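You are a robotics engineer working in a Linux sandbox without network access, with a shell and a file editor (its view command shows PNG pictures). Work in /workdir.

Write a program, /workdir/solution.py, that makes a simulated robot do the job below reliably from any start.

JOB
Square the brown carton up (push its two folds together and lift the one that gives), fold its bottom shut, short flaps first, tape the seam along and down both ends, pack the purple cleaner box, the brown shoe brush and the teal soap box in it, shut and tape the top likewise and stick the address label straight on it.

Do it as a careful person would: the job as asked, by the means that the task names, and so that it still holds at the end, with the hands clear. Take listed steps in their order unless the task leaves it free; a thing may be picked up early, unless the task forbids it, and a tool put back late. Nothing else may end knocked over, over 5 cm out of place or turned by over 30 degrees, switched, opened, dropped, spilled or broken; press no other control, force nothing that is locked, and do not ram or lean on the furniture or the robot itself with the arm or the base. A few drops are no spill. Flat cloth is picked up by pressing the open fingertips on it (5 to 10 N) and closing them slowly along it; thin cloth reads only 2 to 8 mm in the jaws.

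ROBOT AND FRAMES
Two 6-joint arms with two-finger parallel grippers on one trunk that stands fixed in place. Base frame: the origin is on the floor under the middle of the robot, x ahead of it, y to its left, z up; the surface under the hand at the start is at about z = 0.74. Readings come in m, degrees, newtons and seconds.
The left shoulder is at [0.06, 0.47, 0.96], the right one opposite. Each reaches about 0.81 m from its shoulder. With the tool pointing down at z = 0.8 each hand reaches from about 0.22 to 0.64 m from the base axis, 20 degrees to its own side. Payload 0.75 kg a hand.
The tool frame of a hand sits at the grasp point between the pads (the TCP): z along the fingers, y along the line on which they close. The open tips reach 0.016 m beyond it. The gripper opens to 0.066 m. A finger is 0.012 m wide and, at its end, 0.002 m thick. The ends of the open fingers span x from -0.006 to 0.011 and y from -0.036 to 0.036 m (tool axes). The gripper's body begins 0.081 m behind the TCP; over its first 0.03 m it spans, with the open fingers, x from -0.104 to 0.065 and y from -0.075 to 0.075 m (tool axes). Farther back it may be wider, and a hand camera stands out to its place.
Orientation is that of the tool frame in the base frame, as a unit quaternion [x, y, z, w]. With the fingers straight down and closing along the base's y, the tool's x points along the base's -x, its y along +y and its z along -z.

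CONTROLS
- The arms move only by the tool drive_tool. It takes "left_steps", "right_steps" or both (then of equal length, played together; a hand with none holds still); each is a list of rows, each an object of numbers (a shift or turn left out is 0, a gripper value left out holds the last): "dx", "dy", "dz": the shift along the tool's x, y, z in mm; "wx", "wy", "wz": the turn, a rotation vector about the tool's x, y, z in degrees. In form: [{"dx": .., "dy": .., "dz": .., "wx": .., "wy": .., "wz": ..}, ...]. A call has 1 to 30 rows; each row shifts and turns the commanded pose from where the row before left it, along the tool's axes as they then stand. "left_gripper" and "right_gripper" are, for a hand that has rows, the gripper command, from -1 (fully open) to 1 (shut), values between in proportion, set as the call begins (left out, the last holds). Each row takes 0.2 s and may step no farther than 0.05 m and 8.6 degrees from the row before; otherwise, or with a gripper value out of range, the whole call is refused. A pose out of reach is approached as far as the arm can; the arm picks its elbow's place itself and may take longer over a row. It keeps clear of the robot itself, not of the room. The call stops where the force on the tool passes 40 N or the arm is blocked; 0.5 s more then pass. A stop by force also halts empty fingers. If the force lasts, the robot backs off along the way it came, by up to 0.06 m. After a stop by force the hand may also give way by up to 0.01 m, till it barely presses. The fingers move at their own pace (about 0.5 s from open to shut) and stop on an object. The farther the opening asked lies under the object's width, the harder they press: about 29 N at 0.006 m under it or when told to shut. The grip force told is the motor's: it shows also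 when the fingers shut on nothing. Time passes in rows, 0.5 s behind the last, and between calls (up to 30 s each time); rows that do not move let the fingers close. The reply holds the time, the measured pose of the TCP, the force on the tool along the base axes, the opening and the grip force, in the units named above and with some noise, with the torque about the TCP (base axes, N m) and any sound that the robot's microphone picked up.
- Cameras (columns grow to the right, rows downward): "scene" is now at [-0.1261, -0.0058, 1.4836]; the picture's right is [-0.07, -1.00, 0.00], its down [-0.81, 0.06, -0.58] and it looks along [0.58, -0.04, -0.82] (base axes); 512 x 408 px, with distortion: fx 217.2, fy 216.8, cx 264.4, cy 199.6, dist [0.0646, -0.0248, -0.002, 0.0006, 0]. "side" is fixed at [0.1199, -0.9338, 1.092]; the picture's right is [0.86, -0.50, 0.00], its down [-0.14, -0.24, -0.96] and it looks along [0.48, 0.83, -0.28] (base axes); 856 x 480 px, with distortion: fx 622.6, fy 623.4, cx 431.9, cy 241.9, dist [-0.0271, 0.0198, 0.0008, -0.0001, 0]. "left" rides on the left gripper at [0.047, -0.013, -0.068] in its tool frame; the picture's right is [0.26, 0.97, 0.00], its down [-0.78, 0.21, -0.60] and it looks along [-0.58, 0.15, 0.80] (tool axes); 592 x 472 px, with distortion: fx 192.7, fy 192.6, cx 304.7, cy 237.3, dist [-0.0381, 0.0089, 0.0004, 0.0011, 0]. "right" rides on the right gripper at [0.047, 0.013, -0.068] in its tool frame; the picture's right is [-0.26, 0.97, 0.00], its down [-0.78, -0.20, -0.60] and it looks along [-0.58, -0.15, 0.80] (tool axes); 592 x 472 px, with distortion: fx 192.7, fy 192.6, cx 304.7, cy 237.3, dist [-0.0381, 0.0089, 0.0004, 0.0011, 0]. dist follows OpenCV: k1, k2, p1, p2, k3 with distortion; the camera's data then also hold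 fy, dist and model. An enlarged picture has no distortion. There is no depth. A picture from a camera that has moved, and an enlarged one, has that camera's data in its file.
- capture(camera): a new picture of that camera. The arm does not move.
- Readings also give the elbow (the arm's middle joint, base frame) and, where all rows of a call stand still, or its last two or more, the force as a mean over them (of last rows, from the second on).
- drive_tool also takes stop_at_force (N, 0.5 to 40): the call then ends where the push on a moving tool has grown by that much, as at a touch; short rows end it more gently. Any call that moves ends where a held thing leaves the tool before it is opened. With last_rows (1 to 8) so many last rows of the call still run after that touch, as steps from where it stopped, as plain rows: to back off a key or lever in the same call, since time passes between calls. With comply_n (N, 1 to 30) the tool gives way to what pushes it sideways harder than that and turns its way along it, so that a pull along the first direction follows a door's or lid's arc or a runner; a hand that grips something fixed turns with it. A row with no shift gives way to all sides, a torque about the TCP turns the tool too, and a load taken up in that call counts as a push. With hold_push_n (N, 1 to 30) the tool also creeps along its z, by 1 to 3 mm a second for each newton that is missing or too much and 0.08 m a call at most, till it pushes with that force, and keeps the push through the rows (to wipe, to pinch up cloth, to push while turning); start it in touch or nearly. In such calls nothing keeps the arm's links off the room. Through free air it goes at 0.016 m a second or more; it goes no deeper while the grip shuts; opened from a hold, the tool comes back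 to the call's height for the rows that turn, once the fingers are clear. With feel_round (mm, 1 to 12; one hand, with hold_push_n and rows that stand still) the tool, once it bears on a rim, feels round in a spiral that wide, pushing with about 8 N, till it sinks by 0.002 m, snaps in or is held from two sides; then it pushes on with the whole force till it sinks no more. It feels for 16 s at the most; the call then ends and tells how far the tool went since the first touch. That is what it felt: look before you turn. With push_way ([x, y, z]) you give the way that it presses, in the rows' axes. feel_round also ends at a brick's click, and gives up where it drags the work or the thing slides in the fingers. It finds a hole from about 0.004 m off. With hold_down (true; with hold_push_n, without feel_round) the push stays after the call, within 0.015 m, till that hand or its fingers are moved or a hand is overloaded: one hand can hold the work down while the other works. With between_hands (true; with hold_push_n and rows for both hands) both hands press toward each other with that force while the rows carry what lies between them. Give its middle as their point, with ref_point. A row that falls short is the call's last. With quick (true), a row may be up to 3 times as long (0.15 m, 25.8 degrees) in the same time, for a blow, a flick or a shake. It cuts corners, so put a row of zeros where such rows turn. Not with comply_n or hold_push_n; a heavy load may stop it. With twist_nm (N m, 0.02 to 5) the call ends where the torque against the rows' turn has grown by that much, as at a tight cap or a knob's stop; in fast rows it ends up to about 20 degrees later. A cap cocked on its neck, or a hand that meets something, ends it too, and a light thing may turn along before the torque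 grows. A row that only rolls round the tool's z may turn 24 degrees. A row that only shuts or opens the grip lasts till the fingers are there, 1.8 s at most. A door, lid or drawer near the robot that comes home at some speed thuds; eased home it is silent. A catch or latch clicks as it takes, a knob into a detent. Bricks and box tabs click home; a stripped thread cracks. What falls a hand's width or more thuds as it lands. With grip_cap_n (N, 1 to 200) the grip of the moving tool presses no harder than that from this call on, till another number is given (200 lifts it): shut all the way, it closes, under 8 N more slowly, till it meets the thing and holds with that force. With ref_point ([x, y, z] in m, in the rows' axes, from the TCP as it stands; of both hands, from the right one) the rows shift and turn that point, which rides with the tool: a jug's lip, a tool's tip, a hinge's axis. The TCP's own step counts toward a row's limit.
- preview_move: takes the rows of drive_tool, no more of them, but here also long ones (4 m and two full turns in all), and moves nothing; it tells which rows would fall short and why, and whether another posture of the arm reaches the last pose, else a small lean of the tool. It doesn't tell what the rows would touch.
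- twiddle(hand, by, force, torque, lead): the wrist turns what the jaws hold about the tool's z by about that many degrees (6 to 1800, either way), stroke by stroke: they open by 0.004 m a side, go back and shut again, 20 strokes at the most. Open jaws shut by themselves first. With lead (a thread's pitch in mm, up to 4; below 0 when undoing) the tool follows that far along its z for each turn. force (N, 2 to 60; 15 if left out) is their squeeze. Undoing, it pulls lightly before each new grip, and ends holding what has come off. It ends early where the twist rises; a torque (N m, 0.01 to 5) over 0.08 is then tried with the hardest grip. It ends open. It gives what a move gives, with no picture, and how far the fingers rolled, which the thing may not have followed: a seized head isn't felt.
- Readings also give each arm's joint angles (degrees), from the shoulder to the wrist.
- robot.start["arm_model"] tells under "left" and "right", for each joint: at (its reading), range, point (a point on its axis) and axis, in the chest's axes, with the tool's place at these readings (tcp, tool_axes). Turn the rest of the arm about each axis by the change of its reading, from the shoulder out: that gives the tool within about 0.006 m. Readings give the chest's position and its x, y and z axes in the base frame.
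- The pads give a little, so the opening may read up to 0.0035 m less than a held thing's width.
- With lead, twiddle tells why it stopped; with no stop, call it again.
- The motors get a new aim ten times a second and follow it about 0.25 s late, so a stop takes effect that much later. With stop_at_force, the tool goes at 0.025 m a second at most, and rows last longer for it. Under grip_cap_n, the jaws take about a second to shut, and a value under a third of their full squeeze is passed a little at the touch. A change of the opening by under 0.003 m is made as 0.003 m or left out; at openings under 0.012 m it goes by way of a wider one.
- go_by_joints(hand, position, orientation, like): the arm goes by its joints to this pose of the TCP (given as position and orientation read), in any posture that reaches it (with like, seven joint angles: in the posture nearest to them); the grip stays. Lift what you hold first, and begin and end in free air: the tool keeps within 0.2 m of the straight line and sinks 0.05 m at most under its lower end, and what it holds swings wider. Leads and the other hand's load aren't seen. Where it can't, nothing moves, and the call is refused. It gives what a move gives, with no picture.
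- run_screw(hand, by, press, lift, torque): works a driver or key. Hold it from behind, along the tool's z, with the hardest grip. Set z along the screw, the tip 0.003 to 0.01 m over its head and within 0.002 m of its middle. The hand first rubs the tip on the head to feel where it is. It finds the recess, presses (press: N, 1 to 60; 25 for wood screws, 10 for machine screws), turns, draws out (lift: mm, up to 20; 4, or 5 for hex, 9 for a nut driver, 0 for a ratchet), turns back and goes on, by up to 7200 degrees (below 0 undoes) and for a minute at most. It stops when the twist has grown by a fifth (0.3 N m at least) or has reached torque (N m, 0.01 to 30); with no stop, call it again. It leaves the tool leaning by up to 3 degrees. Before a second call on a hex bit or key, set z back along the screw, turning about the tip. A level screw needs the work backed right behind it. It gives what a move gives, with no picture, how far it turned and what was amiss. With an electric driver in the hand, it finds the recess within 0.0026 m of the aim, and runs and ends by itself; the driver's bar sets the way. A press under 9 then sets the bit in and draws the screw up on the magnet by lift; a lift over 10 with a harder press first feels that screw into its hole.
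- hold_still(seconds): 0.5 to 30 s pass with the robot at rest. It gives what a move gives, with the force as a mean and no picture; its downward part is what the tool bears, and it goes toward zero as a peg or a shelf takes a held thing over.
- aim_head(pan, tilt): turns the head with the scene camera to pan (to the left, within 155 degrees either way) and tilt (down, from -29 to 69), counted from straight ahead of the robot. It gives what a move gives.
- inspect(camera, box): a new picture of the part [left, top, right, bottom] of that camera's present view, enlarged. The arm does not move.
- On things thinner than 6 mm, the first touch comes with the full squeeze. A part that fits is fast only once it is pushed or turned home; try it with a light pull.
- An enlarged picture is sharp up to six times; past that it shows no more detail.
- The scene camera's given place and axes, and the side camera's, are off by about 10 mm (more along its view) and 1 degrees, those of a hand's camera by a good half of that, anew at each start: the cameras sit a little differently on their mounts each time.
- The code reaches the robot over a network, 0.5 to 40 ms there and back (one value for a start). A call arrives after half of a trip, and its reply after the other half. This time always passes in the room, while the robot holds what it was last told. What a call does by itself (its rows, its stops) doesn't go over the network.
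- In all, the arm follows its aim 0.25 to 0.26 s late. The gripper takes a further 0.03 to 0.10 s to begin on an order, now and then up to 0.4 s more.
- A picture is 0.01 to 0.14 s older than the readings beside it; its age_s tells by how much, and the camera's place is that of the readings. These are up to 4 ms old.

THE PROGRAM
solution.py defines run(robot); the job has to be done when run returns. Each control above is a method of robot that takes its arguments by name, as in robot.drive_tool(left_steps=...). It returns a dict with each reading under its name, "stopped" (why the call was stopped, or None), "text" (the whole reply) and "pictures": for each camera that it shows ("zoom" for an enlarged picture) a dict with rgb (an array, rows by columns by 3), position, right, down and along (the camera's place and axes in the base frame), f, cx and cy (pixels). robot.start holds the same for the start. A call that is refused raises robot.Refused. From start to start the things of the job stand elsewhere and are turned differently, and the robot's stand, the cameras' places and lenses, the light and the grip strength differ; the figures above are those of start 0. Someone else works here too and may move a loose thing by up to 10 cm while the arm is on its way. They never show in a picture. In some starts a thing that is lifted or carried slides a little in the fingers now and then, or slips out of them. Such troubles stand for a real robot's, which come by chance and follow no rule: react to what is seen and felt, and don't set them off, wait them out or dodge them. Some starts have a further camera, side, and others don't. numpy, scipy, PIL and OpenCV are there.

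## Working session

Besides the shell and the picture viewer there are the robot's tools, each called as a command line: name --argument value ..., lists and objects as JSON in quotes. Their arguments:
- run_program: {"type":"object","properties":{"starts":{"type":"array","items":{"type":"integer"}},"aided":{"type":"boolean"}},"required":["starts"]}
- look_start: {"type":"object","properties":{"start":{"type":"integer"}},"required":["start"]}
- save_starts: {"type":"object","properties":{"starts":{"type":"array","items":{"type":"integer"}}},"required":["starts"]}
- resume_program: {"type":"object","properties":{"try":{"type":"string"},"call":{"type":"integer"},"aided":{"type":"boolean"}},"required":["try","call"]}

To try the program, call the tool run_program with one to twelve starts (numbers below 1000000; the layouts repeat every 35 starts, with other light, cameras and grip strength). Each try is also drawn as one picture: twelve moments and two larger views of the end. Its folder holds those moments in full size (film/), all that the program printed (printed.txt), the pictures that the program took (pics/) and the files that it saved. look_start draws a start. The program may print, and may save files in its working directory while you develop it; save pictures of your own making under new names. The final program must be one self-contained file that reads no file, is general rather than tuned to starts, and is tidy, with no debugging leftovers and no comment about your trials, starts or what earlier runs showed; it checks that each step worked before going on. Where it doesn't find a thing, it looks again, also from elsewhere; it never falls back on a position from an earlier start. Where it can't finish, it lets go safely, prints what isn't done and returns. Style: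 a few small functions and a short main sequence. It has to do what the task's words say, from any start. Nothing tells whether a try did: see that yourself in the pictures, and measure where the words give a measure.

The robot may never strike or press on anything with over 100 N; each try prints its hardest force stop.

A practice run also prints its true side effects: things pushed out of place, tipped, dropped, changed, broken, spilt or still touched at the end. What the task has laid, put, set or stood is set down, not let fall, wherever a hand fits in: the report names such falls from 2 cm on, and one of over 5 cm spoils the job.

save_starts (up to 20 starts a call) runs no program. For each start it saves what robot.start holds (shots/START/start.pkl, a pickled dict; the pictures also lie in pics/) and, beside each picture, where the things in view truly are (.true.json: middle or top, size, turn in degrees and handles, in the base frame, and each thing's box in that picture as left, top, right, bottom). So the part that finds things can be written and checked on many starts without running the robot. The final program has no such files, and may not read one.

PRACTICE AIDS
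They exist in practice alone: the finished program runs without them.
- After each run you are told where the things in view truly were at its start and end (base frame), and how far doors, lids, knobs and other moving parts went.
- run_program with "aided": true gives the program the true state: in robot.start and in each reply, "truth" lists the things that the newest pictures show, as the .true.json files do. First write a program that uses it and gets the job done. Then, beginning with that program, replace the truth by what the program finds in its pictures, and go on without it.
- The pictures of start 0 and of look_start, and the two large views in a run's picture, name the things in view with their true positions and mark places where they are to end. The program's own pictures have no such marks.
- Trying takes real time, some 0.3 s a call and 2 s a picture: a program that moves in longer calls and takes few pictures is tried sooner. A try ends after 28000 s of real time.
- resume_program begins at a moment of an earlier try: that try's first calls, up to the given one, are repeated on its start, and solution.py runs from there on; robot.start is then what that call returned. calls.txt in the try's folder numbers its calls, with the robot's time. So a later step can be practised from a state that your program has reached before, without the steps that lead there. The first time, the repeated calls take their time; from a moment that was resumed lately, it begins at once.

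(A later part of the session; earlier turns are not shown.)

View /workdir/view/m1.png

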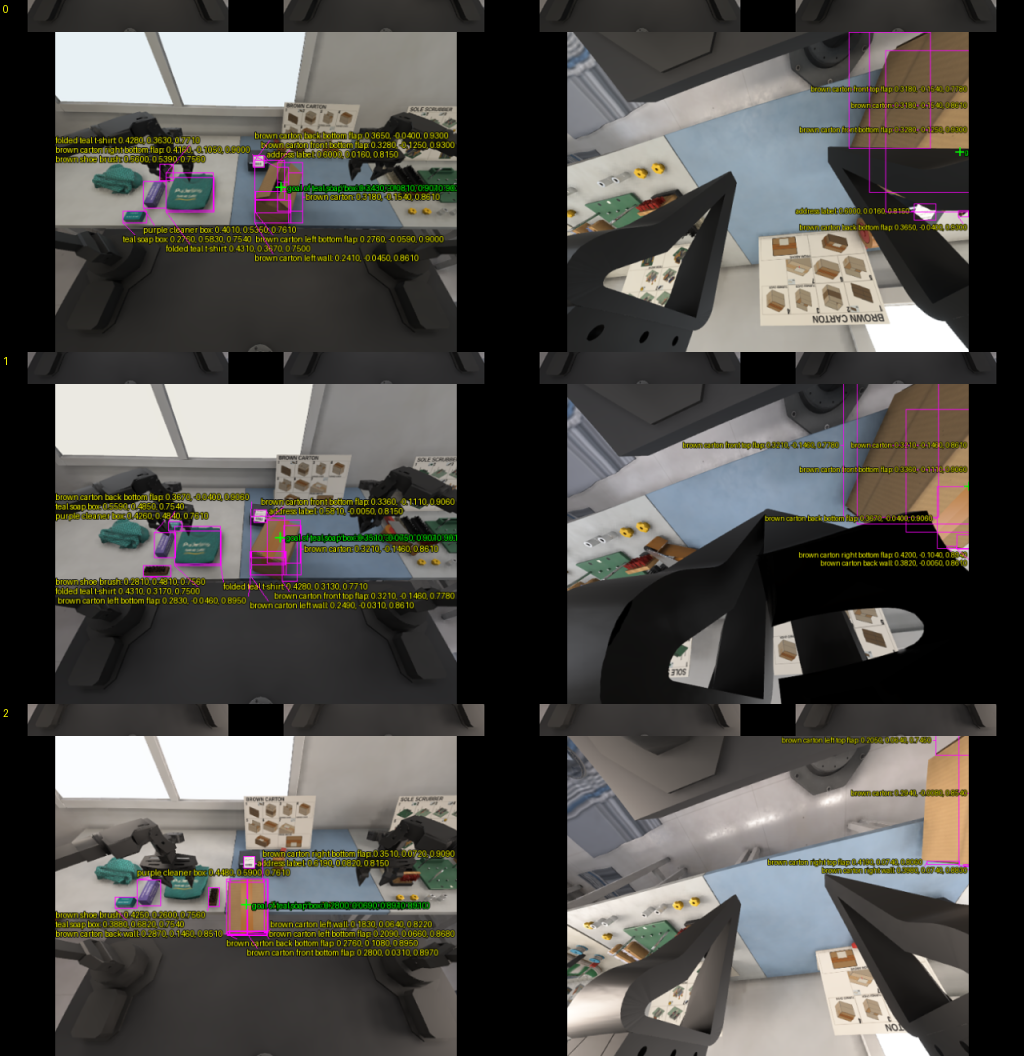

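```bash
cd /workdir; wc -l src/*; cat src/k_tape.py
```

```text
  111 src/a_base.py
  314 src/b_robot.py
  118 src/c_view.py
  193 src/d_things.py
  168 src/e_eyes.py
   59 src/f_calibrate.py
   99 src/g_job.py
  171 src/h_goods.py
  130 src/i_erect.py
  213 src/j_fold.py
  173 src/k_tape.py
   72 src/l_label.py
   70 src/m_main.py
 1891 total


# ------------------------------------------------------------------ taping

def on_handle(gun, angle=0, reach=ROLLER[0] - GUN_GRIP[0]):
    """The right hand on the gun's handle, with the handle raised by this angle about the nose."""
    grip = GUN_GRIP + vec(ROLLER[0] - GUN_GRIP[0] - reach * cos(angle), 0, GUN_HEIGHT + reach * sin(angle))
    return {RIGHT: rolled_within(RIGHT, (gun.place(grip), rot_z(gun.yaw) @ rot_x(180)), -167, 167)}


def rolling(box, held, along, height, lean, across=0.0):
    """The right hand's pose with the roller at this place over the top, and the handle leant toward the robot."""
    u, w = heading(box.yaw)
    nose = tilted(u, lean)
    R = np.column_stack([nose, np.cross(-w, nose), -w]) @ held[1].T
    return box.at(along, across, box.top + height) - R @ held[0], R


def see_gun(job):
    if not job.rig.holds():
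        raise Failed("the tape gun has slipped out")
    return held_gun(job.eyes.from_hand(RIGHT), job.rig.pose(RIGHT))


def take_gun(job):
    rig = job.rig
    gun = job.gun = job.approach(job.gun, lambda g: raised(on_handle(g), .15), jaws={RIGHT: .055})
    rig.swing(raised(on_handle(gun), .12))
    rig.move(raised(on_handle(gun), .04), settle=True)
    rig.move(on_handle(gun), step=.015, settle=True)
    rig.take([RIGHT], .016, .03)
    job.put_back = lambda: lay_gun_down(job)
    rig.move(*(on_handle(gun, angle) for angle in (15, 30, 45)), raised(on_handle(gun, 40), .1), step=.025)


def lay_gun_down(job):
    """Sets the gun's nose where it lay, and lowers the handle about it."""
    rig, place, roller = job.rig, job.gun_place, see_gun(job)[0]
    rise = job.carton.top + .13 - place_of(RIGHT, rig.joints(RIGHT), roller)[2]
    if rise > 0:
        rig.move(raised({RIGHT: rig.pose(RIGHT)}, rise), step=.025)
    rig.swing(raised(on_handle(place, 40), .07), roller)
    ahead, _, below = see_gun(job)[0]
    angle, reach = math.degrees(math.atan2(below, ahead)), math.hypot(ahead, below)
    rig.move(raised(on_handle(place, angle, reach), .03), settle=True)
    with suppress(Stopped):
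        rig.move(*(raised(on_handle(place, angle * part, reach), .003) for part in (1, .5, 0)), step=.01)
    job.put_back, job.gun = None, place
    rig.grip({RIGHT: .055})
    rig.move(raised(on_handle(place, 0, reach), .16), step=.03)


class Strip:
    """Leads the roller over a shut carton, from its far end toward the robot."""

    def __init__(self, job):
        self.job, self.rig, self.held = job, job.rig, see_gun(job)

    def pose(self, along, height, lean, across=0.0):
        """The handle leans more than asked where the reach calls for it."""
        for more in range(0, 20, 2):
            pose = rolling(self.job.carton, self.held, along, height, lean + more, across)
            if along < 0 or np.linalg.norm(to_wrist(RIGHT, pose)) < .597:
                break
        return {RIGHT: leaning(RIGHT, pose, .599)}

    def roll(self, *places, step=.007, settle=False):
        """Returns what was heard: a rip for each piece that sticks, a snap as the tape is cut."""
        self.rig.heard.clear()
        try:
            self.rig.move(*(self.pose(*place) for place in places), step=step, settle=settle)
        except Stopped:                     # a stop also ends the left hand's push
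            self.rig.move(holding_down(self.job.carton), step=.01)
        return list(self.rig.heard)

    def line_up(self):
        pose = self.rig.pose(RIGHT)
        self.held = lined_up(self.job.eyes.look(pose[0] + pose[1] @ self.held[0] * .3, .22), pose, self.held)

    def hover(self, *place):
        """Brings the roller to a place in free air, and makes up for how the gun has shifted in the jaws."""
        self.rig.swing(self.pose(*place), self.held[0])
        self.held = see_gun(self.job)
        self.line_up()
        self.roll(place, step=.03, settle=True)

    def tack(self):
        """Shuts the right flap with the roller and fixes both flaps with a short piece; a loose one is not cut."""
        self.hover(.06, .13, 0, -.02)
        self.hover(.06, .075, 0, -.018)
        self.roll((.06, .04, 0, -.017), (.06, -.012, 0, -.011), (.03, -.012, 0, -.006), (-.035, -.012, 0, -.005),
                  step=.008)
        return "snap" in self.roll((-.03, .15, 0), step=.025)

    def far_end(self, deeper):
        """Rolls up the end that no camera sees; it takes two pieces."""
        self.hover(.15, .06, 0)
        self.roll((.147, -.04, -4), step=.035, settle=True)
        heard = self.roll((.093 - deeper, -.04, -8)) + self.roll((.093 - deeper, -.006, -8))
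        self.roll((.116, .004, -5), (.116, .03, 0))
        self.job.find_carton()
        return heard.count("rip") > 1

    def seam(self):
        """The arm gives way sideways as it presses; that is measured and made up for as the roller goes."""
        self.hover(.098, .035, 0)
        give, w = .006, heading(self.job.carton.yaw)[1]
        for along in np.linspace(.098, -.1, 5):
            self.roll((along, -.011, 0, -give), step=.008)
            self.line_up()
            (p, R), (goal, aimed) = self.rig.pose(RIGHT), self.rig.goal(RIGHT)
            give = np.clip((p - goal + (R - aimed) @ self.held[0]) @ w, 0, .012)
        self.roll((-.1, .03, 0), step=.012)

    def near_end(self, deeper):
        self.hover(-.11, .04, 68)
        self.roll((-.14, .02, 68), (-.14, -.008, 68), step=.01)
        self.roll((-.098 + deeper, -.006, 70), (-.098 + deeper, -.028, 70))
        self.roll((-.145, -.028, 70), (-.15, -.006, 70), step=.012)

    def tear_off(self):
        """Draws the tape over the blade, and takes the gun out of the head camera's way."""
        self.rig.move(raised({RIGHT: self.rig.goal(RIGHT)}, .14), step=.025)
        self.held = see_gun(self.job)
        self.rig.swing(self.pose(0, .15, 0, -.16), self.held[0])
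        self.held = see_gun(self.job)


def bare_places(job):
    """Which of the seam and the near end show no tape: it is redder than the card beside it."""
    box = job.carton
    view = job.eyes.look(box.at(z=box.top), .2)
    redness = np.where(view.light > .15, view.hue[..., 0], np.nan)

    def shows(along, height, *acrosses):
        return view.sample(redness, np.array([box.at(along, across, box.top + height) for across in acrosses]))

    def bare(along, height):
        card = np.nanmedian(np.append(shows(along, height, -.06, -.05, .05, .06), HUES[CARD][0]))
        return np.median(shows(along, height, -.007, -.004, .004, .007)) < card + .05

    places = {"seam": [(along, 0) for along in np.linspace(-.096, .096, 17)],
              "near end": [(-.114, -.012), (-.114, -.031)]}
    return {name for name, points in places.items() if any(bare(*point) for point in points)}


def tape(job):
    """Tapes the seam and both ends of the carton, which the left hand holds."""
    rig = job.rig
    take_gun(job)
    job.find_carton()
    strip = Strip(job)
    bare = {"far end", "seam", "near end"}
    for deeper in (0, .004, .008, .012):
        if "seam" in bare and not any(strip.tack() for _ in range(3)):
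            raise Failed("the tape does not take")
        job.find_carton(replace(job.carton, right=90))
        if "far end" in bare and strip.far_end(deeper):
            bare.remove("far end")
        if "seam" in bare:
            strip.seam()
        if "near end" in bare:
            strip.near_end(deeper)
        strip.tear_off()
        job.find_carton()
        bare = bare & {"far end"} | bare_places(job)
        if not bare:
            break
    lay_gun_down(job)
    lifted = raised({LEFT: rig.pose(LEFT)}, .02)
    rig.move(lifted, raised(backed(lifted, .07), .02), step=.02)
    if bare:
        raise Failed("no tape on the " + " and the ".join(sorted(bare)))
```

```bash
cd /workdir; cat src/m_main.py; cat src/a_base.py
```

```text
# ------------------------------------------------------------------ the job

TRIES = 4


def tried(job, move):
    """Whether a move on the way out of trouble succeeded."""
    try:
        move()
    except (Failed, job.robot.Refused) as trouble:
        print(f"While letting go: {trouble}")
        return False
    return True


def let_go(job):
    """Sets down what the hands hold, and takes them out of the way."""
    rig = job.rig
    for _ in range(TRIES):
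        if not job.put_back or not rig.holds() or tried(job, job.put_back):
            break
    job.put_back = None
    for move in (lambda: rig.grip({h: min(rig.width(h) + .03, OPEN) * (rig.width(h) > .002) for h in SIDE}),
                 lambda: rig.move(backed(rig.poses(), .04), step=.02),
                 lambda: rig.move(at_least(rig.poses(), 1.03)),
                 lambda: rig.jump(LEFT, READY[LEFT]), lambda: rig.jump(RIGHT, READY[RIGHT])):
        tried(job, move)


def attempt(job, step, *arguments):
    """Does a step, with a few more tries if it fails."""
    for _ in range(TRIES):
        try:
            return step(job, *arguments)
        except (Failed, job.robot.Refused) as trouble:
            print(f"{step.__name__}: {trouble}")
            let_go(job)
    raise GaveUp


def seal_bottom(job):
    shut_long_flaps(job)
    tape(job)


def seal_top(job):
    shut_top(job)
    tape(job)


STEPS = [("look the table over", survey), ("clear the work place", clear_table),
         ("square the carton up", square_up), ("stand it on its top flaps", stand_up),
         ("fold the short bottom flaps", crease_bottom), ("turn it to the gun", turn_to_work),
         ("shut and tape the bottom", seal_bottom), ("turn it over", turn_over), ("open the top", open_top),
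         *((f"pack the {name}", pack, name) for name in PACKING),
         ("fold the short top flaps", crease_top), ("shut and tape the top", seal_top),
         ("take the label", take_label), ("stick it on", lay_label), ("press it down", press_label)]


def run(robot):
    job = Job(robot)
    for number, (_, step, *arguments) in enumerate(STEPS):
        try:
            attempt(job, step, *arguments)
        except GaveUp:
            print("Not done: " + "; ".join(name for name, *_ in STEPS[number:]))
            return
    let_go(job)
"""Erects, tapes, packs, closes and labels the brown carton with two arms.

Lengths are in metres, angles in degrees, places in the base frame. A pose is (position, rotation matrix).
Everything is found by fitting silhouettes of known shapes to the colours in the head camera's pictures.
"""
import copy
import itertools
import math
import re
from contextlib import suppress
from dataclasses import dataclass, replace

import cv2
import numpy as np
from scipy.optimize import least_squares
from scipy.spatial.transform import Rotation

TABLE = 0.74
UP = np.array([0.0, 0.0, 1.0])
LEFT, RIGHT = "left", "right"
SIDE = {LEFT: 1, RIGHT: -1}


class Failed(Exception):
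    """A step could not be done."""


class Stopped(Failed):
    """A move ended because the hand pushed too hard."""


class GaveUp(Exception):
    """A step failed again and again."""


# ------------------------------------------------------------------ geometry

def vec(*values):
    return np.array(values, float)


def sin(angle):
    return math.sin(math.radians(angle))


def cos(angle):
    return math.cos(math.radians(angle))


def unit(v):
    return np.asarray(v, float) / np.linalg.norm(v)


def wrap(angle, period=360):
    return (angle + period / 2) % period - period / 2


def turn(rotvec):
    return cv2.Rodrigues(np.radians(np.asarray(rotvec, float)))[0]


def turn_of(R):
    return Rotation.from_matrix(R).as_rotvec(degrees=True)


def rot_x(a):
    return np.array([[1, 0, 0], [0, cos(a), -sin(a)], [0, sin(a), cos(a)]])


def rot_y(a):
    return np.array([[cos(a), 0, sin(a)], [0, 1, 0], [-sin(a), 0, cos(a)]])


def rot_z(a):
    return np.array([[cos(a), -sin(a), 0], [sin(a), cos(a), 0], [0, 0, 1]])


def heading(yaw):
    """The level direction at this yaw and the one to its left."""
    return vec(cos(yaw), sin(yaw), 0), vec(-sin(yaw), cos(yaw), 0)


def tilted(toward, angle):
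    """Straight down, tilted toward a level direction."""
    return toward * sin(angle) - UP * cos(angle)


def frame(z, x):
    """The tool orientation with fingers along z and its x axis nearest to x."""
    z = unit(z)
    x = unit(x - (x @ z) * z)
    return np.column_stack([x, np.cross(z, x), z])


def blend(a, b, part):
    return a[0] + (b[0] - a[0]) * part, a[1] @ turn(turn_of(a[1].T @ b[1]) * part)


def shifted(pose, by):
    return pose[0] + by, pose[1]


def cuboid(xs, ys, zs):
    return np.array(list(itertools.product(xs, ys, zs)), float)


CORNERS = cuboid((-1, 1), (-1, 1), (-1, 1))


def cylinder(x, y, radius, zs):
    return np.array([(x + radius * cos(a), y + radius * sin(a), z) for z in zs for a in range(0, 360, 12)])
```

```bash
cd /workdir; cat src/b_robot.py
```

```text
# ------------------------------------------------------------------ the arms

SHOULDER = {LEFT: vec(.06, .47, .96), RIGHT: vec(.06, -.47, .96)}
UPPER_ARM, FOREARM, HAND, KINK = .3059, .3, .2, 11.2
LIMITS = np.array([(-175, 175), (-104, 70), (2, 178), (-175, 175), (-105, 126), (-175, 175)])
PLAY = vec(.22, .75, .42, .31, .36, .3)     # friction keeps each joint this far behind its aim
STIFFNESS = vec(250, 265, 227, 25, 37, 25)  # N m per radian
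FINGERTIP, OPEN = vec(.003, 0, .016), .066
DOWN = np.diag([-1.0, 1.0, -1.0])
REST = {LEFT: (vec(.28, .50, 1.05), DOWN), RIGHT: (vec(.28, -.55, 1.05), DOWN)}
READY = {LEFT: (vec(.28, .28, 1.04), DOWN), RIGHT: (vec(.28, -.36, 1.04), DOWN)}


def forward(hand, q):
    s = -SIDE[hand]
    upper, fore = rot_z(s * q[0]) @ rot_y(q[1] + KINK), rot_z(s * q[0]) @ rot_y(q[1] + q[2])
    R = fore @ rot_z(s * q[3]) @ rot_y(q[4]) @ rot_z(s * q[5])
    return SHOULDER[hand] + upper[:, 2] * UPPER_ARM + fore[:, 2] * FOREARM + R[:, 2] * HAND, R


def place_of(hand, q, point):
    p, R = forward(hand, q)
    return p + R @ point


def to_wrist(hand, pose):
    return pose[0] - pose[1][:, 2] * HAND - SHOULDER[hand]


def inverse(hand, pose, near=None, flipped=False):
    """The joint angles for a pose, or None out of reach. Near, if given, decides on the wrist's posture."""
    d, s = to_wrist(hand, pose), -SIDE[hand]
    span = np.linalg.norm(d)
    if not .1 < span < UPPER_ARM + FOREARM - .002:
        return None
    pan, dip = np.degrees([math.atan2(d[1], d[0]), math.acos(d[2] / span)])
    upper = dip - math.degrees(math.acos((UPPER_ARM ** 2 + span ** 2 - FOREARM ** 2) / (2 * UPPER_ARM * span)))
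    fore = dip + math.degrees(math.acos((FOREARM ** 2 + span ** 2 - UPPER_ARM ** 2) / (2 * FOREARM * span)))
    M = (rot_z(pan) @ rot_y(fore)).T @ pose[1]
    wrist = np.degrees([s * math.atan2(M[1, 2], M[0, 2]), math.acos(np.clip(M[2, 2], -1, 1)),
                        s * math.atan2(M[2, 1], -M[2, 0])])
    q = vec(s * pan, upper - KINK, fore - upper + KINK, *wrist)
    postures = q, wrap(q * vec(1, 1, 1, 1, -1, 1) + vec(0, 0, 0, 180, 0, 180))
    if near is None:
        return postures[flipped]
    return min((near + wrap(k - near) for k in postures), key=lambda k: np.abs(k - near).sum())


def room(q):
    """How far the joints are from their ends."""
    return -99.0 if q is None else float(np.minimum(q - LIMITS[:, 0], LIMITS[:, 1] - q).min())


def off_platform(pose):
    """How much nearer the hand could come to the robot's own platform."""
    x, _, z = pose[0] - pose[1][:, 2] * .12
    return math.hypot(max(x - .17, 0), max(z - .83, 0)) - .09


def reachable(hand, pose):
    """Whether the arm gets there with room to spare."""
    q = inverse(hand, pose)
    return off_platform(pose) > 0 and room(q) > 5 and q[4] > 15 and np.linalg.norm(to_wrist(hand, pose)) < .594


def spare_reach(hand, pose):
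    """Roughly how much farther the arm could go before it is stretched or a joint is at its end."""
    return min(.6 - np.linalg.norm(to_wrist(hand, pose)), room(inverse(hand, pose)) / 400)


def by_tip(point, R):
    return point - R @ FINGERTIP, R


def leaning(hand, pose, span=.588):
    """The pose, with the wrist leant toward the shoulder about the fingertips as far as the reach calls for."""
    tip = pose[0] + pose[1] @ FINGERTIP
    for _ in range(50):
        d = to_wrist(hand, pose)
        if np.linalg.norm(d) < span:
            break
        pose = by_tip(tip, turn(unit(np.cross(pose[1][:, 2], d))) @ pose[1])
    return pose


def rolled_within(hand, pose, least, most):
    """The pose, turned about the fingers no more than it takes to keep the last joint between these angles."""
    q, middle = inverse(hand, pose), (least + most) / 2
    return pose if q is None else forward(hand, np.r_[q[:5], np.clip(middle + wrap(q[5] - middle), least, most)])


def raised(waypoint, by):
    """A waypoint that much higher, or shifted by that vector; the hands lean if they have to."""
    return {hand: leaning(hand, shifted(pose, by if np.ndim(by) else UP * by)) for hand, pose in waypoint.items()}


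def at_least(waypoint, z):
    """A waypoint with the hands that are lower raised to this height."""
    return {hand: leaning(hand, shifted(pose, UP * max(0, z - pose[0][2]))) for hand, pose in waypoint.items()}


def backed(waypoint, by):
    """A waypoint drawn back along the fingers."""
    return {hand: leaning(hand, shifted(pose, -pose[1][:, 2] * by)) for hand, pose in waypoint.items()}


def pushing(waypoint, force, point=FINGERTIP):
    """The waypoint at which the soft joints make the hands push with this force at this point of the tool."""
    def beyond(hand, pose):
        q = inverse(hand, pose)
        if q is None:
            return pose
        levers = np.degrees([place_of(hand, q + nudge, point) - place_of(hand, q, point) for nudge in np.eye(6)])
        return forward(hand, q + np.degrees(levers @ force / STIFFNESS))

    return {hand: beyond(hand, pose) for hand, pose in waypoint.items()}


def rows_between(a, b, step, angle):
    distance, rotation = np.linalg.norm(b[0] - a[0]), np.linalg.norm(turn_of(a[1].T @ b[1]))
    return max(1, math.ceil(max(distance / step, rotation / angle) - 1e-6))


class Arm:
    """Where one arm is meant to be, and what is known of its errors."""

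    def __init__(self, hand, reply):
        self.hand = hand
        self.offset = np.zeros(6)           # true joint angles minus those read
        self.start_from(reply)

    def reading(self, reply):
        return np.delete(reply[f"{self.hand}_joint angles"], 2)

    def start_from(self, reply):
        self.joints = self.reading(reply) + self.offset
        self.way, self.bias = np.zeros(6), np.zeros(6)
        self.command = self.aim(self.joints)

    def aim(self, q):
        """The command that brings the arm to these joint angles in spite of its weight and friction."""
        upper, fore = sin(q[1] + KINK), sin(q[1] + q[2])
        hand = fore * cos(q[4]) + cos(q[1] + q[2]) * cos(q[3]) * sin(q[4])
        sag = vec(0, 1.17 * upper + .68 * fore + .16 * hand, .32 * fore + .13 * hand, 0, 0, 0)
        play = PLAY + vec(0, .39 * abs(sag[1]), 0, 0, 0, 0)
        return forward(self.hand, q - self.offset + self.bias + play * self.way - sag)

    def aims(self, path):
        """The commands for a path of joint angles; the first one only takes up the play."""
        commands = []
        for q in path:
            self.way = np.where(np.abs(q - self.joints) > .02, np.sign(q - self.joints), self.way)
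            commands += [self.aim(q)] if commands else [self.aim(self.joints), self.aim(q)]
            self.joints = q
        return commands

    def correct(self, error):
        """Pushes on the joints that fell short, and turns gently back those that went too far."""
        back = (error * self.way <= 0) & (np.abs(error) > .15)
        self.bias = np.clip(self.bias + np.where(back, .3, 1) * error, -3, 3)
        self.way = np.where(back, .5 * np.sign(error), self.way)

    def row(self, pose):
        p, R = self.command
        self.command = pose
        step = np.r_[R.T @ (pose[0] - p) * 1000, turn_of(R.T @ pose[1])]
        return dict(zip(("dx", "dy", "dz", "wx", "wy", "wz"), step.tolist()))


class Rig:
    """Moves the hands to true poses. A waypoint is a dict with a pose for one hand or for each."""

    def __init__(self, robot):
        self.robot, self.reply, self.heard = robot, robot.start, []
        self.arms = {hand: Arm(hand, robot.start) for hand in SIDE}
        self.taken = {}                     # the least width of what each hand took last

    def joints(self, hand):
        return self.arms[hand].reading(self.reply) + self.arms[hand].offset

    def pose(self, hand):
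        return forward(hand, self.joints(hand))

    def goal(self, hand):
        return forward(hand, self.arms[hand].joints)

    def poses(self):
        return {hand: self.pose(hand) for hand in SIDE}

    def lag(self, hand):
        """How far something keeps the hand from its goal."""
        return np.linalg.norm(self.pose(hand)[0] - self.goal(hand)[0])

    def width(self, hand):
        return self.reply[f"{hand}_gripper_width"]

    def holds(self):
        return any(self.width(hand) > least for hand, least in self.taken.items())

    def wait(self, seconds):
        self.reply = self.robot.hold_still(seconds=seconds)

    def grip(self, widths):
        """Sets the opening of the jaws; 0 shuts them."""
        self.play({hand: [self.arms[hand].command] * 3 for hand in widths}, widths)

    def take(self, hands, least, most):
        """Shuts the jaws and checks that they hold something of about the right width."""
        self.grip(dict.fromkeys(hands, 0))
        self.taken = dict.fromkeys(hands, least)
        if not all(least < self.width(hand) < most for hand in hands):
            raise Failed("the jaws did not close on the thing")

    def move(self, *waypoints, step=.04, jaws=None, settle=False):
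        """Moves along straight lines, by this step at most in each row."""
        paths = {hand: [self.arms[hand].joints] for waypoint in waypoints for hand in waypoint}
        for waypoint in waypoints:
            starts = {hand: forward(hand, path[-1]) for hand, path in paths.items()}
            rows = max(rows_between(starts[hand], pose, step, 7.5) for hand, pose in waypoint.items())
            for row, (hand, path) in itertools.product(range(rows), paths.items()):
                q = inverse(hand, blend(starts[hand], waypoint.get(hand, starts[hand]), (row + 1) / rows), path[-1])
                if room(q) < 1:
                    raise Failed(f"the {hand} arm does not reach")
                path.append(q)
        self.follow(paths, jaws, settle)

    def swing(self, waypoint, point=np.zeros(3), jaws=None, settle=False, flipped=False):
        """Turns the wrist joints evenly to a pose, while a point in the tool's frame goes straight there."""
        ends = {hand: inverse(hand, pose, flipped=flipped) for hand, pose in waypoint.items()}
        for hand, q in ends.items():
            if room(q) < 1:
                raise Failed(f"the {hand} arm does not reach")
            self.arms[hand].bias *= .5
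        rows = max(max(math.ceil(np.abs(q - self.arms[hand].joints).max() / 7),
                       rows_between(self.goal(hand), waypoint[hand], .04, 7.5)) for hand, q in ends.items())
        self.follow({hand: straightened(hand, np.linspace(self.arms[hand].joints, q, rows + 1), point)
                     for hand, q in ends.items()}, jaws, settle)

    def touch(self, waypoint):
        """Lowers the hands in small steps till they are held up; returns how far above these poses that is."""
        def heights():
            return {hand: self.pose(hand)[0][2] - pose[0][2] for hand, pose in waypoint.items()}

        self.move(raised(waypoint, .008), step=.015)
        free = waypoint
        for height in np.arange(.004, -.021, -.004):
            before = heights()
            self.move(raised(free, height))
            now = heights()
            free = {hand: free[hand] for hand in free if now[hand] < max(before[hand] - .0015, height + .002)}
            if not free:
                return now
        raise Failed("the fingertips feel nothing")

    def follow(self, paths, jaws, settle):
        self.play({hand: self.arms[hand].aims(path[1:]) for hand, path in paths.items()}, jaws)
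        for hand in paths:                  # the arm may have flipped its wrist on the way
            q = inverse(hand, self.goal(hand), self.joints(hand))
            self.arms[hand].joints = self.arms[hand].joints if q is None else q
        for _ in range(2 if settle else 0):
            off = [hand for hand in paths if self.lag(hand) > .002]
            for arm in map(self.arms.get, off):
                arm.correct(arm.joints - self.joints(arm.hand))
            if off:
                self.play({hand: [self.arms[hand].aim(self.arms[hand].joints)] for hand in off})

    def play(self, commands, jaws=None):
        """Sends commanded poses as rows, in as many calls as they need."""
        jaws = jaws or {}
        count = max(map(len, commands.values()))
        commands = {hand: [self.arms[hand].command] * count for hand in jaws} | commands
        rows, last = [], {hand: self.arms[hand].command for hand in commands}
        for poses in zip(*commands.values()):
            poses = dict(zip(commands, poses))
            parts = max(rows_between(last[hand], pose, .049, 8.5) for hand, pose in poses.items())
            rows += [{h: blend(last[h], pose, (i + 1) / parts) for h, pose in poses.items()} for i in range(parts)]
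            last = poses
        grippers = {f"{hand}_gripper": 1 - 2 * min(width / OPEN, 1) for hand, width in jaws.items()}
        for first in range(0, len(rows), 30):
            steps = {f"{h}_steps": [self.arms[h].row(row[h]) for row in rows[first:first + 30]] for h in commands}
            self.reply = self.robot.drive_tool(**steps, **grippers)
            self.heard += re.findall(r"\b(rip|snap)\b", self.reply["text"])
            trouble = self.reply["stopped"] or "out of reach" in self.reply["text"] and "a pose is out of reach"
            if trouble:
                stopped = "force" in trouble or "blocked" in trouble
                for hand in SIDE if stopped else commands:
                    self.arms[hand].start_from(self.reply)
                raise (Stopped if stopped else Failed)(trouble)

    def jump(self, hand, pose, flipped=False):
        """Goes by the joints through free air; this also clears any drift of the commanded pose."""
        arm = self.arms[hand]
        q = inverse(hand, pose, flipped=flipped)
        p, R = forward(hand, q - arm.offset)
        self.reply = self.robot.go_by_joints(hand=hand, position=p.tolist(), like=np.insert(q, 2, 0).tolist(),
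                                             orientation=Rotation.from_matrix(R).as_quat().tolist())
        arm.start_from(self.reply)
        if self.reply["stopped"]:
            raise Failed(self.reply["stopped"])
        arm.joints, arm.command = q, (p, R)


def straightened(hand, path, point):
    """A path of joint angles, with shoulder and elbow set so that a point in the tool's frame goes straight."""
    line = np.linspace(place_of(hand, path[0], point), place_of(hand, path[-1], point), len(path))
    for q, target in zip(path[1:-1], line[1:-1]):
        for _ in range(3):
            here = place_of(hand, q, point)
            J = np.column_stack([place_of(hand, q + nudge, point) - here for nudge in np.eye(6)[:3]])
            q[:3] += np.linalg.solve(J.T @ J + 2e-7 * np.eye(3), J.T @ (target - here))
            q[2] = max(q[2], KINK + 15)
    return path
```

```bash
cd /workdir; cat src/g_job.py; cat src/e_eyes.py
```

```text
# ------------------------------------------------------------------ the table and what stands on it

class Job:
    """The robot, and what is known of the things."""

    def __init__(self, robot):
        self.robot, self.rig = robot, Rig(robot)
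        self.eyes = Eyes(self.rig)
        self.edge = self.clutter = self.label = self.gun = self.gun_place = self.carton = None
        self.goods = {}                     # those that still lie on the table
        self.lifted = None                  # the name of the last one that was taken for packing
        self.put_back = None                # how to be rid of what the hands hold

    def find_carton(self, guess=None):
        self.carton = self.eyes.find(guess or self.carton)
        return self.carton

    def approach(self, thing, hover, **how):
        """Brings the hands to hover(thing) and returns the thing as seen then; follows it if it was moved."""
        for _ in range(4):
            self.rig.swing(hover(thing), **how)
            before, thing = thing, self.eyes.find(thing)
            if thing.is_at(before, .012, 8):
                return thing
        raise Failed(f"the {thing.name} does not stay put")

    def obstacles(self, but):
        """Points on everything on the table but this thing."""
        carton = self.carton.flat() if isinstance(self.carton, Sleeve) else self.carton
        things = [thing for thing in (carton, *self.goods.values()) if thing.name != but.name]
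        return np.vstack([self.clutter, self.label.with_feeder(), *(thing.points() for thing in things)])


def front_edge(view):
    """The x at which the table begins: there the mat begins, and is brighter than its own front face."""
    xs = np.arange(.17, .42, .003)
    grid = cuboid(xs, np.arange(-.44, .06, .02), (TABLE,))
    on_mat, light = (view.sample(image, grid).reshape(len(xs), -1) for image in (view.kind == MAT, view.light))
    first = xs[np.argmax(on_mat.mean(1) > .3)]
    level = np.percentile(light, 25, axis=1)
    return xs[2:-2][np.argmax((level[4:] - level[:-4]) * (np.abs(xs[2:-2] - first - .005) < .018))]


def clutter_in(view, edge):
    """Points over those parts of the left side of the table that are not bare."""
    covered = cv2.morphologyEx(1 - np.isin(view.kind, (MAT, PALE)).astype(np.uint8), cv2.MORPH_OPEN, disc(3))
    grid = cuboid(np.arange(edge + .02, .66, .01), np.arange(.2, .8, .01), (TABLE,))
    return grid[(view.sample(covered, grid) > 0) & np.isin(view.sample(view.kind, grid), (TEAL, DARK, TAPE, RED))]


def survey(job):
    rig, eyes = job.rig, job.eyes
    calibrate_mount(eyes, RIGHT)
    for hand in SIDE:
        rig.jump(hand, REST[hand])
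    rig.grip(dict.fromkeys(SIDE, OPEN))
    calibrate_mount(eyes, RIGHT)
    calibrate(rig, eyes)
    rig.swing(REST)
    left, middle, right = (eyes.look(vec(.45, y, TABLE), .44) for y in (.45, .1, -.33))
    job.edge = front_edge(right)
    job.clutter = clutter_in(left, job.edge) + UP * .04
    job.label = eyes.find(searched(middle, Label(.57, .1, 0), .25))
    job.goods = {good.name: eyes.find(searched(middle, good, .3)) for good in (CLEANER, BRUSH, SOAP)}
    job.gun = job.gun_place = eyes.find(searched(right, Gun(.45, -.45, 0), .3))
    job.find_carton(searched(right, Sleeve(.45, -.15, -90), .3))


def squaring_spot(job):
    """Where the flat carton lies well for both hands, clear of the gun."""
    gun = job.gun.points()
    for y in np.arange(-.11, .1, .01):
        spot = Sleeve(job.edge + .105, y, -90)
        hand = at_fold(spot, RIGHT, 35, .28, -.005)
        if spot.flat().distance(gun) > .025 and hand_clearance(hand, OPEN, gun) > .015:
            break
    return spot


def work_spot(job, legs):
    """Where the carton stands on its top flaps or on its bottom: in reach of both hands, clear of the feeder."""
    obstacles = np.vstack([job.obstacles(job.carton), job.gun.points()])
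    grip, axes = gun_in_tool(40, 0, 0, 0, .006)

    def margin(box):
        turning = spit(box, box.middle - TABLE, 0, .08) if legs else spit(box, .054, 180, .08)
        left = [turning[LEFT], spit(box, .195, 90, .066)[LEFT], folding(box, 100)[LEFT]]
        left += [on_long_flaps(box)[LEFT]] if legs else [packing_pose(box, good) for good in (CLEANER, SOAP)]
        right = [rolling(box, (grip + axes @ ROLLER, axes), *place) for place in ((.116, .026, 0), (-.14, .02, 68))]
        gun_lane = Thing(*box.at(.135)[:2], box.yaw, (.1, .08, 0))
        return min(.025, *(spare_reach(LEFT, pose) for pose in left), *(spare_reach(RIGHT, pose) for pose in right),
                   *(hand_clearance(pose, OPEN, obstacles) for pose in turning.values()), box.distance(obstacles) - .005,
                   legs + min(gun_lane.distance(obstacles), hand_clearance(label_pinch(job.label), .03, box.points())))

    yaws = np.arange(-12, np.interp(job.edge, (.23, .33), (-25, -34)), -4)
    spots = [Box(job.edge + .108, y, yaw, legs=legs) for y in np.arange(-.11, .02, .02) for yaw in yaws]
    return max(spots, key=lambda box: margin(box) - abs(box.yaw + 20) * 2e-4 - abs(box.y + .05 + .03 * legs) * .02)


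# ------------------------------------------------------------------ finding things

FINGER = {side: np.array([(x, side * y, z) for z, xs, ys in ((.016, (-.0013, .0087), (0,)),
                                                             (-.014, (-.012, .0137), (.002, .014)))
                          for x in xs for y in ys]) + vec(0, side * OPEN / 2, 0) for side in (1, -1)}


def middle_of(thing):
    corners = np.vstack(thing.solids())
    return (corners.min(0) + corners.max(0)) / 2


def votes_for(view, thing):
    contra = [kind for kind in thing.background if kind not in thing.colours]
    return view.votes(thing.colours, contra, .004 * view.scale(middle_of(thing)))


def ringed(view, thing):
    """A template that is +1 on the thing's silhouette and -1 on a ring round it."""
    mask = view.outline(thing.solids())
    return 2.0 * mask - cv2.dilate(mask, disc(min(.009 * view.scale(middle_of(thing)), 15)))


def fitted(view, guess):
    """The thing near this guess whose silhouette fits the picture best."""
    votes, names = votes_for(view, guess), ("x", "y", "yaw") + guess.loose
    start = vec(*(getattr(guess, name) for name in names))

    def thing(values):
        return replace(guess, **dict(zip(names, values.tolist())))

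    def score(values):
        return view.score(votes, thing(values).solids()) - 3 * np.abs(values - start)[3:].sum()

    return thing(climb(score, start, (.006, .006, 3) + (8,) * len(guess.loose)))


def searched(view, guess, reach):
    """The best place and yaw for a thing within this distance of the guess."""
    votes, middle, found = votes_for(view, guess), middle_of(guess), []
    for yaw in guess.yaws:
        thing = replace(guess, yaw=yaw)
        shift, score = best_shift(votes, ringed(view, thing), min(reach * view.scale(middle), 400))
        found.append((score, thing.moved(view.on_level(view.project(middle) + shift, middle[2]) - middle)))
    best = [fitted(view, thing) for _, thing in sorted(found, key=lambda item: -item[0])[:2]]
    return max(best, key=lambda thing: agreement(view, thing))


def agreement(view, thing):
    """1 where the picture shows just this silhouette, near 0 or below where it does not bear it out."""
    votes, template = votes_for(view, thing), ringed(view, thing)
    pixels = view.project(np.vstack(thing.solids()))
    inside, ring = votes[template > 0], votes[template < 0]
    if (pixels < 0).any() or (pixels > view.size).any() or not len(ring) or (inside > 0).mean() < .3:
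        return -1.0
    return 1 - 4 * (inside < 0).sum() / (inside != 0).sum() - 1.5 * (ring > 0).mean()


def fingertips(view, pose, reach):
    """Those of the two open fingertips that show clearly: each one's place in the tool's frame, and its pixel."""
    votes = np.where(view.kind == DARK, 1, -1).astype(np.float32)
    tips = {side: FINGER[side][:2].mean(0) for side in FINGER}
    scale, templates = view.scale(pose[0]), {}
    for side, tip in tips.items():
        window = np.zeros(view.kind.shape, np.uint8)
        cv2.circle(window, np.int32(view.project(pose[0] + pose[1] @ tip)).tolist(), int(.015 * scale), 1, -1)
        templates[side] = window * (2.0 * view.outline([FINGER[side] @ pose[1].T + pose[0]]) - 1)
    rough, _ = best_shift(votes, sum(templates.values()), reach * scale)
    found = []
    for side, template in templates.items():
        shift, score = best_shift(votes, np.roll(template, rough[::-1].astype(int), (0, 1)), .007 * scale)
        if score > .8 * np.abs(template).sum():
            found.append((tips[side], view.project(pose[0] + pose[1] @ tips[side]) + rough + shift))
    return found


def mount_of(reply, hand):
    """The pose of a hand's camera in the tool's frame."""
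    view, R = View(reply["pictures"][hand]), Rotation.from_quat(reply[f"{hand}_orientation"]).as_matrix()
    return R.T @ (view.origin - reply[f"{hand}_position"]), R.T @ view.axes


class Eyes:
    """The head camera, held still, and the cameras on the hands."""

    def __init__(self, rig):
        self.rig, self.robot, self.fix = rig, rig.robot, np.zeros(6)
        self.mount = {hand: mount_of(rig.robot.start, hand) for hand in SIDE}
        self.robot.aim_head(pan=0, tilt=52)
        self.whole = View(self.robot.capture(camera="scene")["pictures"]["scene"])

    def look(self, point, radius):
        """An enlarged picture of the surroundings of a point."""
        whole = self.whole
        half = whole.size * min(.5, radius * whole.scale(point) / whole.size[0])
        middle = np.clip(whole.project(point), half, whole.size - half)
        reply = self.robot.inspect(camera="scene", box=np.r_[middle - half, middle + half].astype(int).tolist())
        return View(reply["pictures"]["zoom"], whole.white).corrected(self.fix)

    def from_hand(self, hand):
        view, (p, R) = View(self.robot.capture(camera=hand)["pictures"][hand], self.whole.white), self.rig.pose(hand)
        view.origin, view.axes = p + R @ self.mount[hand][0], R @ self.mount[hand][1]
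        return view

    def views(self, thing):
        """Pictures that may show a thing: a close one, a wide one, and what the hands see."""
        radius = np.ptp(np.vstack(thing.solids()), axis=0).max() * .65 + .11
        yield self.look(middle_of(thing), radius)
        yield self.look(middle_of(thing), .55)
        for hand in SIDE:
            yield self.from_hand(hand)

    def find(self, guess, reach=.3):
        """The thing as it is now; it is looked for where it was, then all round, then from the hands."""
        for number, view in enumerate(self.views(guess)):
            thing = fitted(view, guess)
            if agreement(view, thing) < .7:
                thing = max(thing, searched(view, guess, reach), key=lambda t: agreement(view, t))
            if agreement(view, thing) > .45:
                closer = next(self.views(thing)) if number else view
                again = fitted(closer, thing)
                return again if agreement(closer, again) > .45 else thing
        raise Failed(f"the {guess.name} is not to be seen")


def gun_in_tool(sag, skew, *shift):
    """The gun's pose in the tool's frame, once it has sagged about the jaws' axis and slewed between them."""
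    axes = rot_y(-sag) @ rot_x(180) @ rot_z(-skew)
    return vec(*shift) - axes @ GUN_GRIP, axes


def held_gun(view, pose):
    """The place of the roller and the gun's axes in the tool's frame, as the hand's camera shows them."""
    reddish = (view.hue[..., 0] > .2) & (view.hue.sum(2) > .17) & (view.light > .06)
    red = np.where(reddish, 1, -1).astype(np.float32)
    whole = np.maximum(red, view.votes((TAPE,), (MAT, PALE)))

    def parts(values, *solids):
        p, R = gun_in_tool(*values)
        return [(solid @ R.T + p) @ pose[1].T + pose[0] for solid in solids]

    def score(values):
        return view.score(red, parts(values, HANDLE, HUB)) + .3 * view.score(whole, parts(values, ROLL))

    rough = sorted(itertools.product(range(-15, 66, 5), (-5, 3, 11), (-.01, .005, .02), (0,), (.006,)), key=score)
    best = max((climb(score, start, (2, 2, .003, .001, .002)) for start in rough[-4:]), key=score)
    p, R = gun_in_tool(*best)
    return p + R @ ROLLER, R


def lined_up(view, pose, held):
    """The held gun, shifted and swung sideways till it matches the head camera's picture."""
    roller, axes = pose[0] + pose[1] @ held[0], pose[1] @ held[1]
    seen = np.where(view.kind == DARK, 0, np.clip((view.hue[..., 0] - .26) / .05, -1, 1)).astype(np.float32)
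    area = (.01 * view.scale(roller)) ** 2

    def gun(x):
        return roller + axes[:, 2] * x[0], axes @ rot_y(x[1])

    def score(x):
        p, R = gun(x)
        solids = [(solid - ROLLER) @ R.T + p + view.axes[:, 1] * x[2] for solid in (HANDLE, ROLL, HUB, BAND)]
        return view.score(seen, solids) / area - (x[2] / .005) ** 2

    p, R = gun(climb(score, (0, 0, 0), (.006, 2, .004), 4))
    return pose[1].T @ (p - pose[0]), pose[1].T @ R
```

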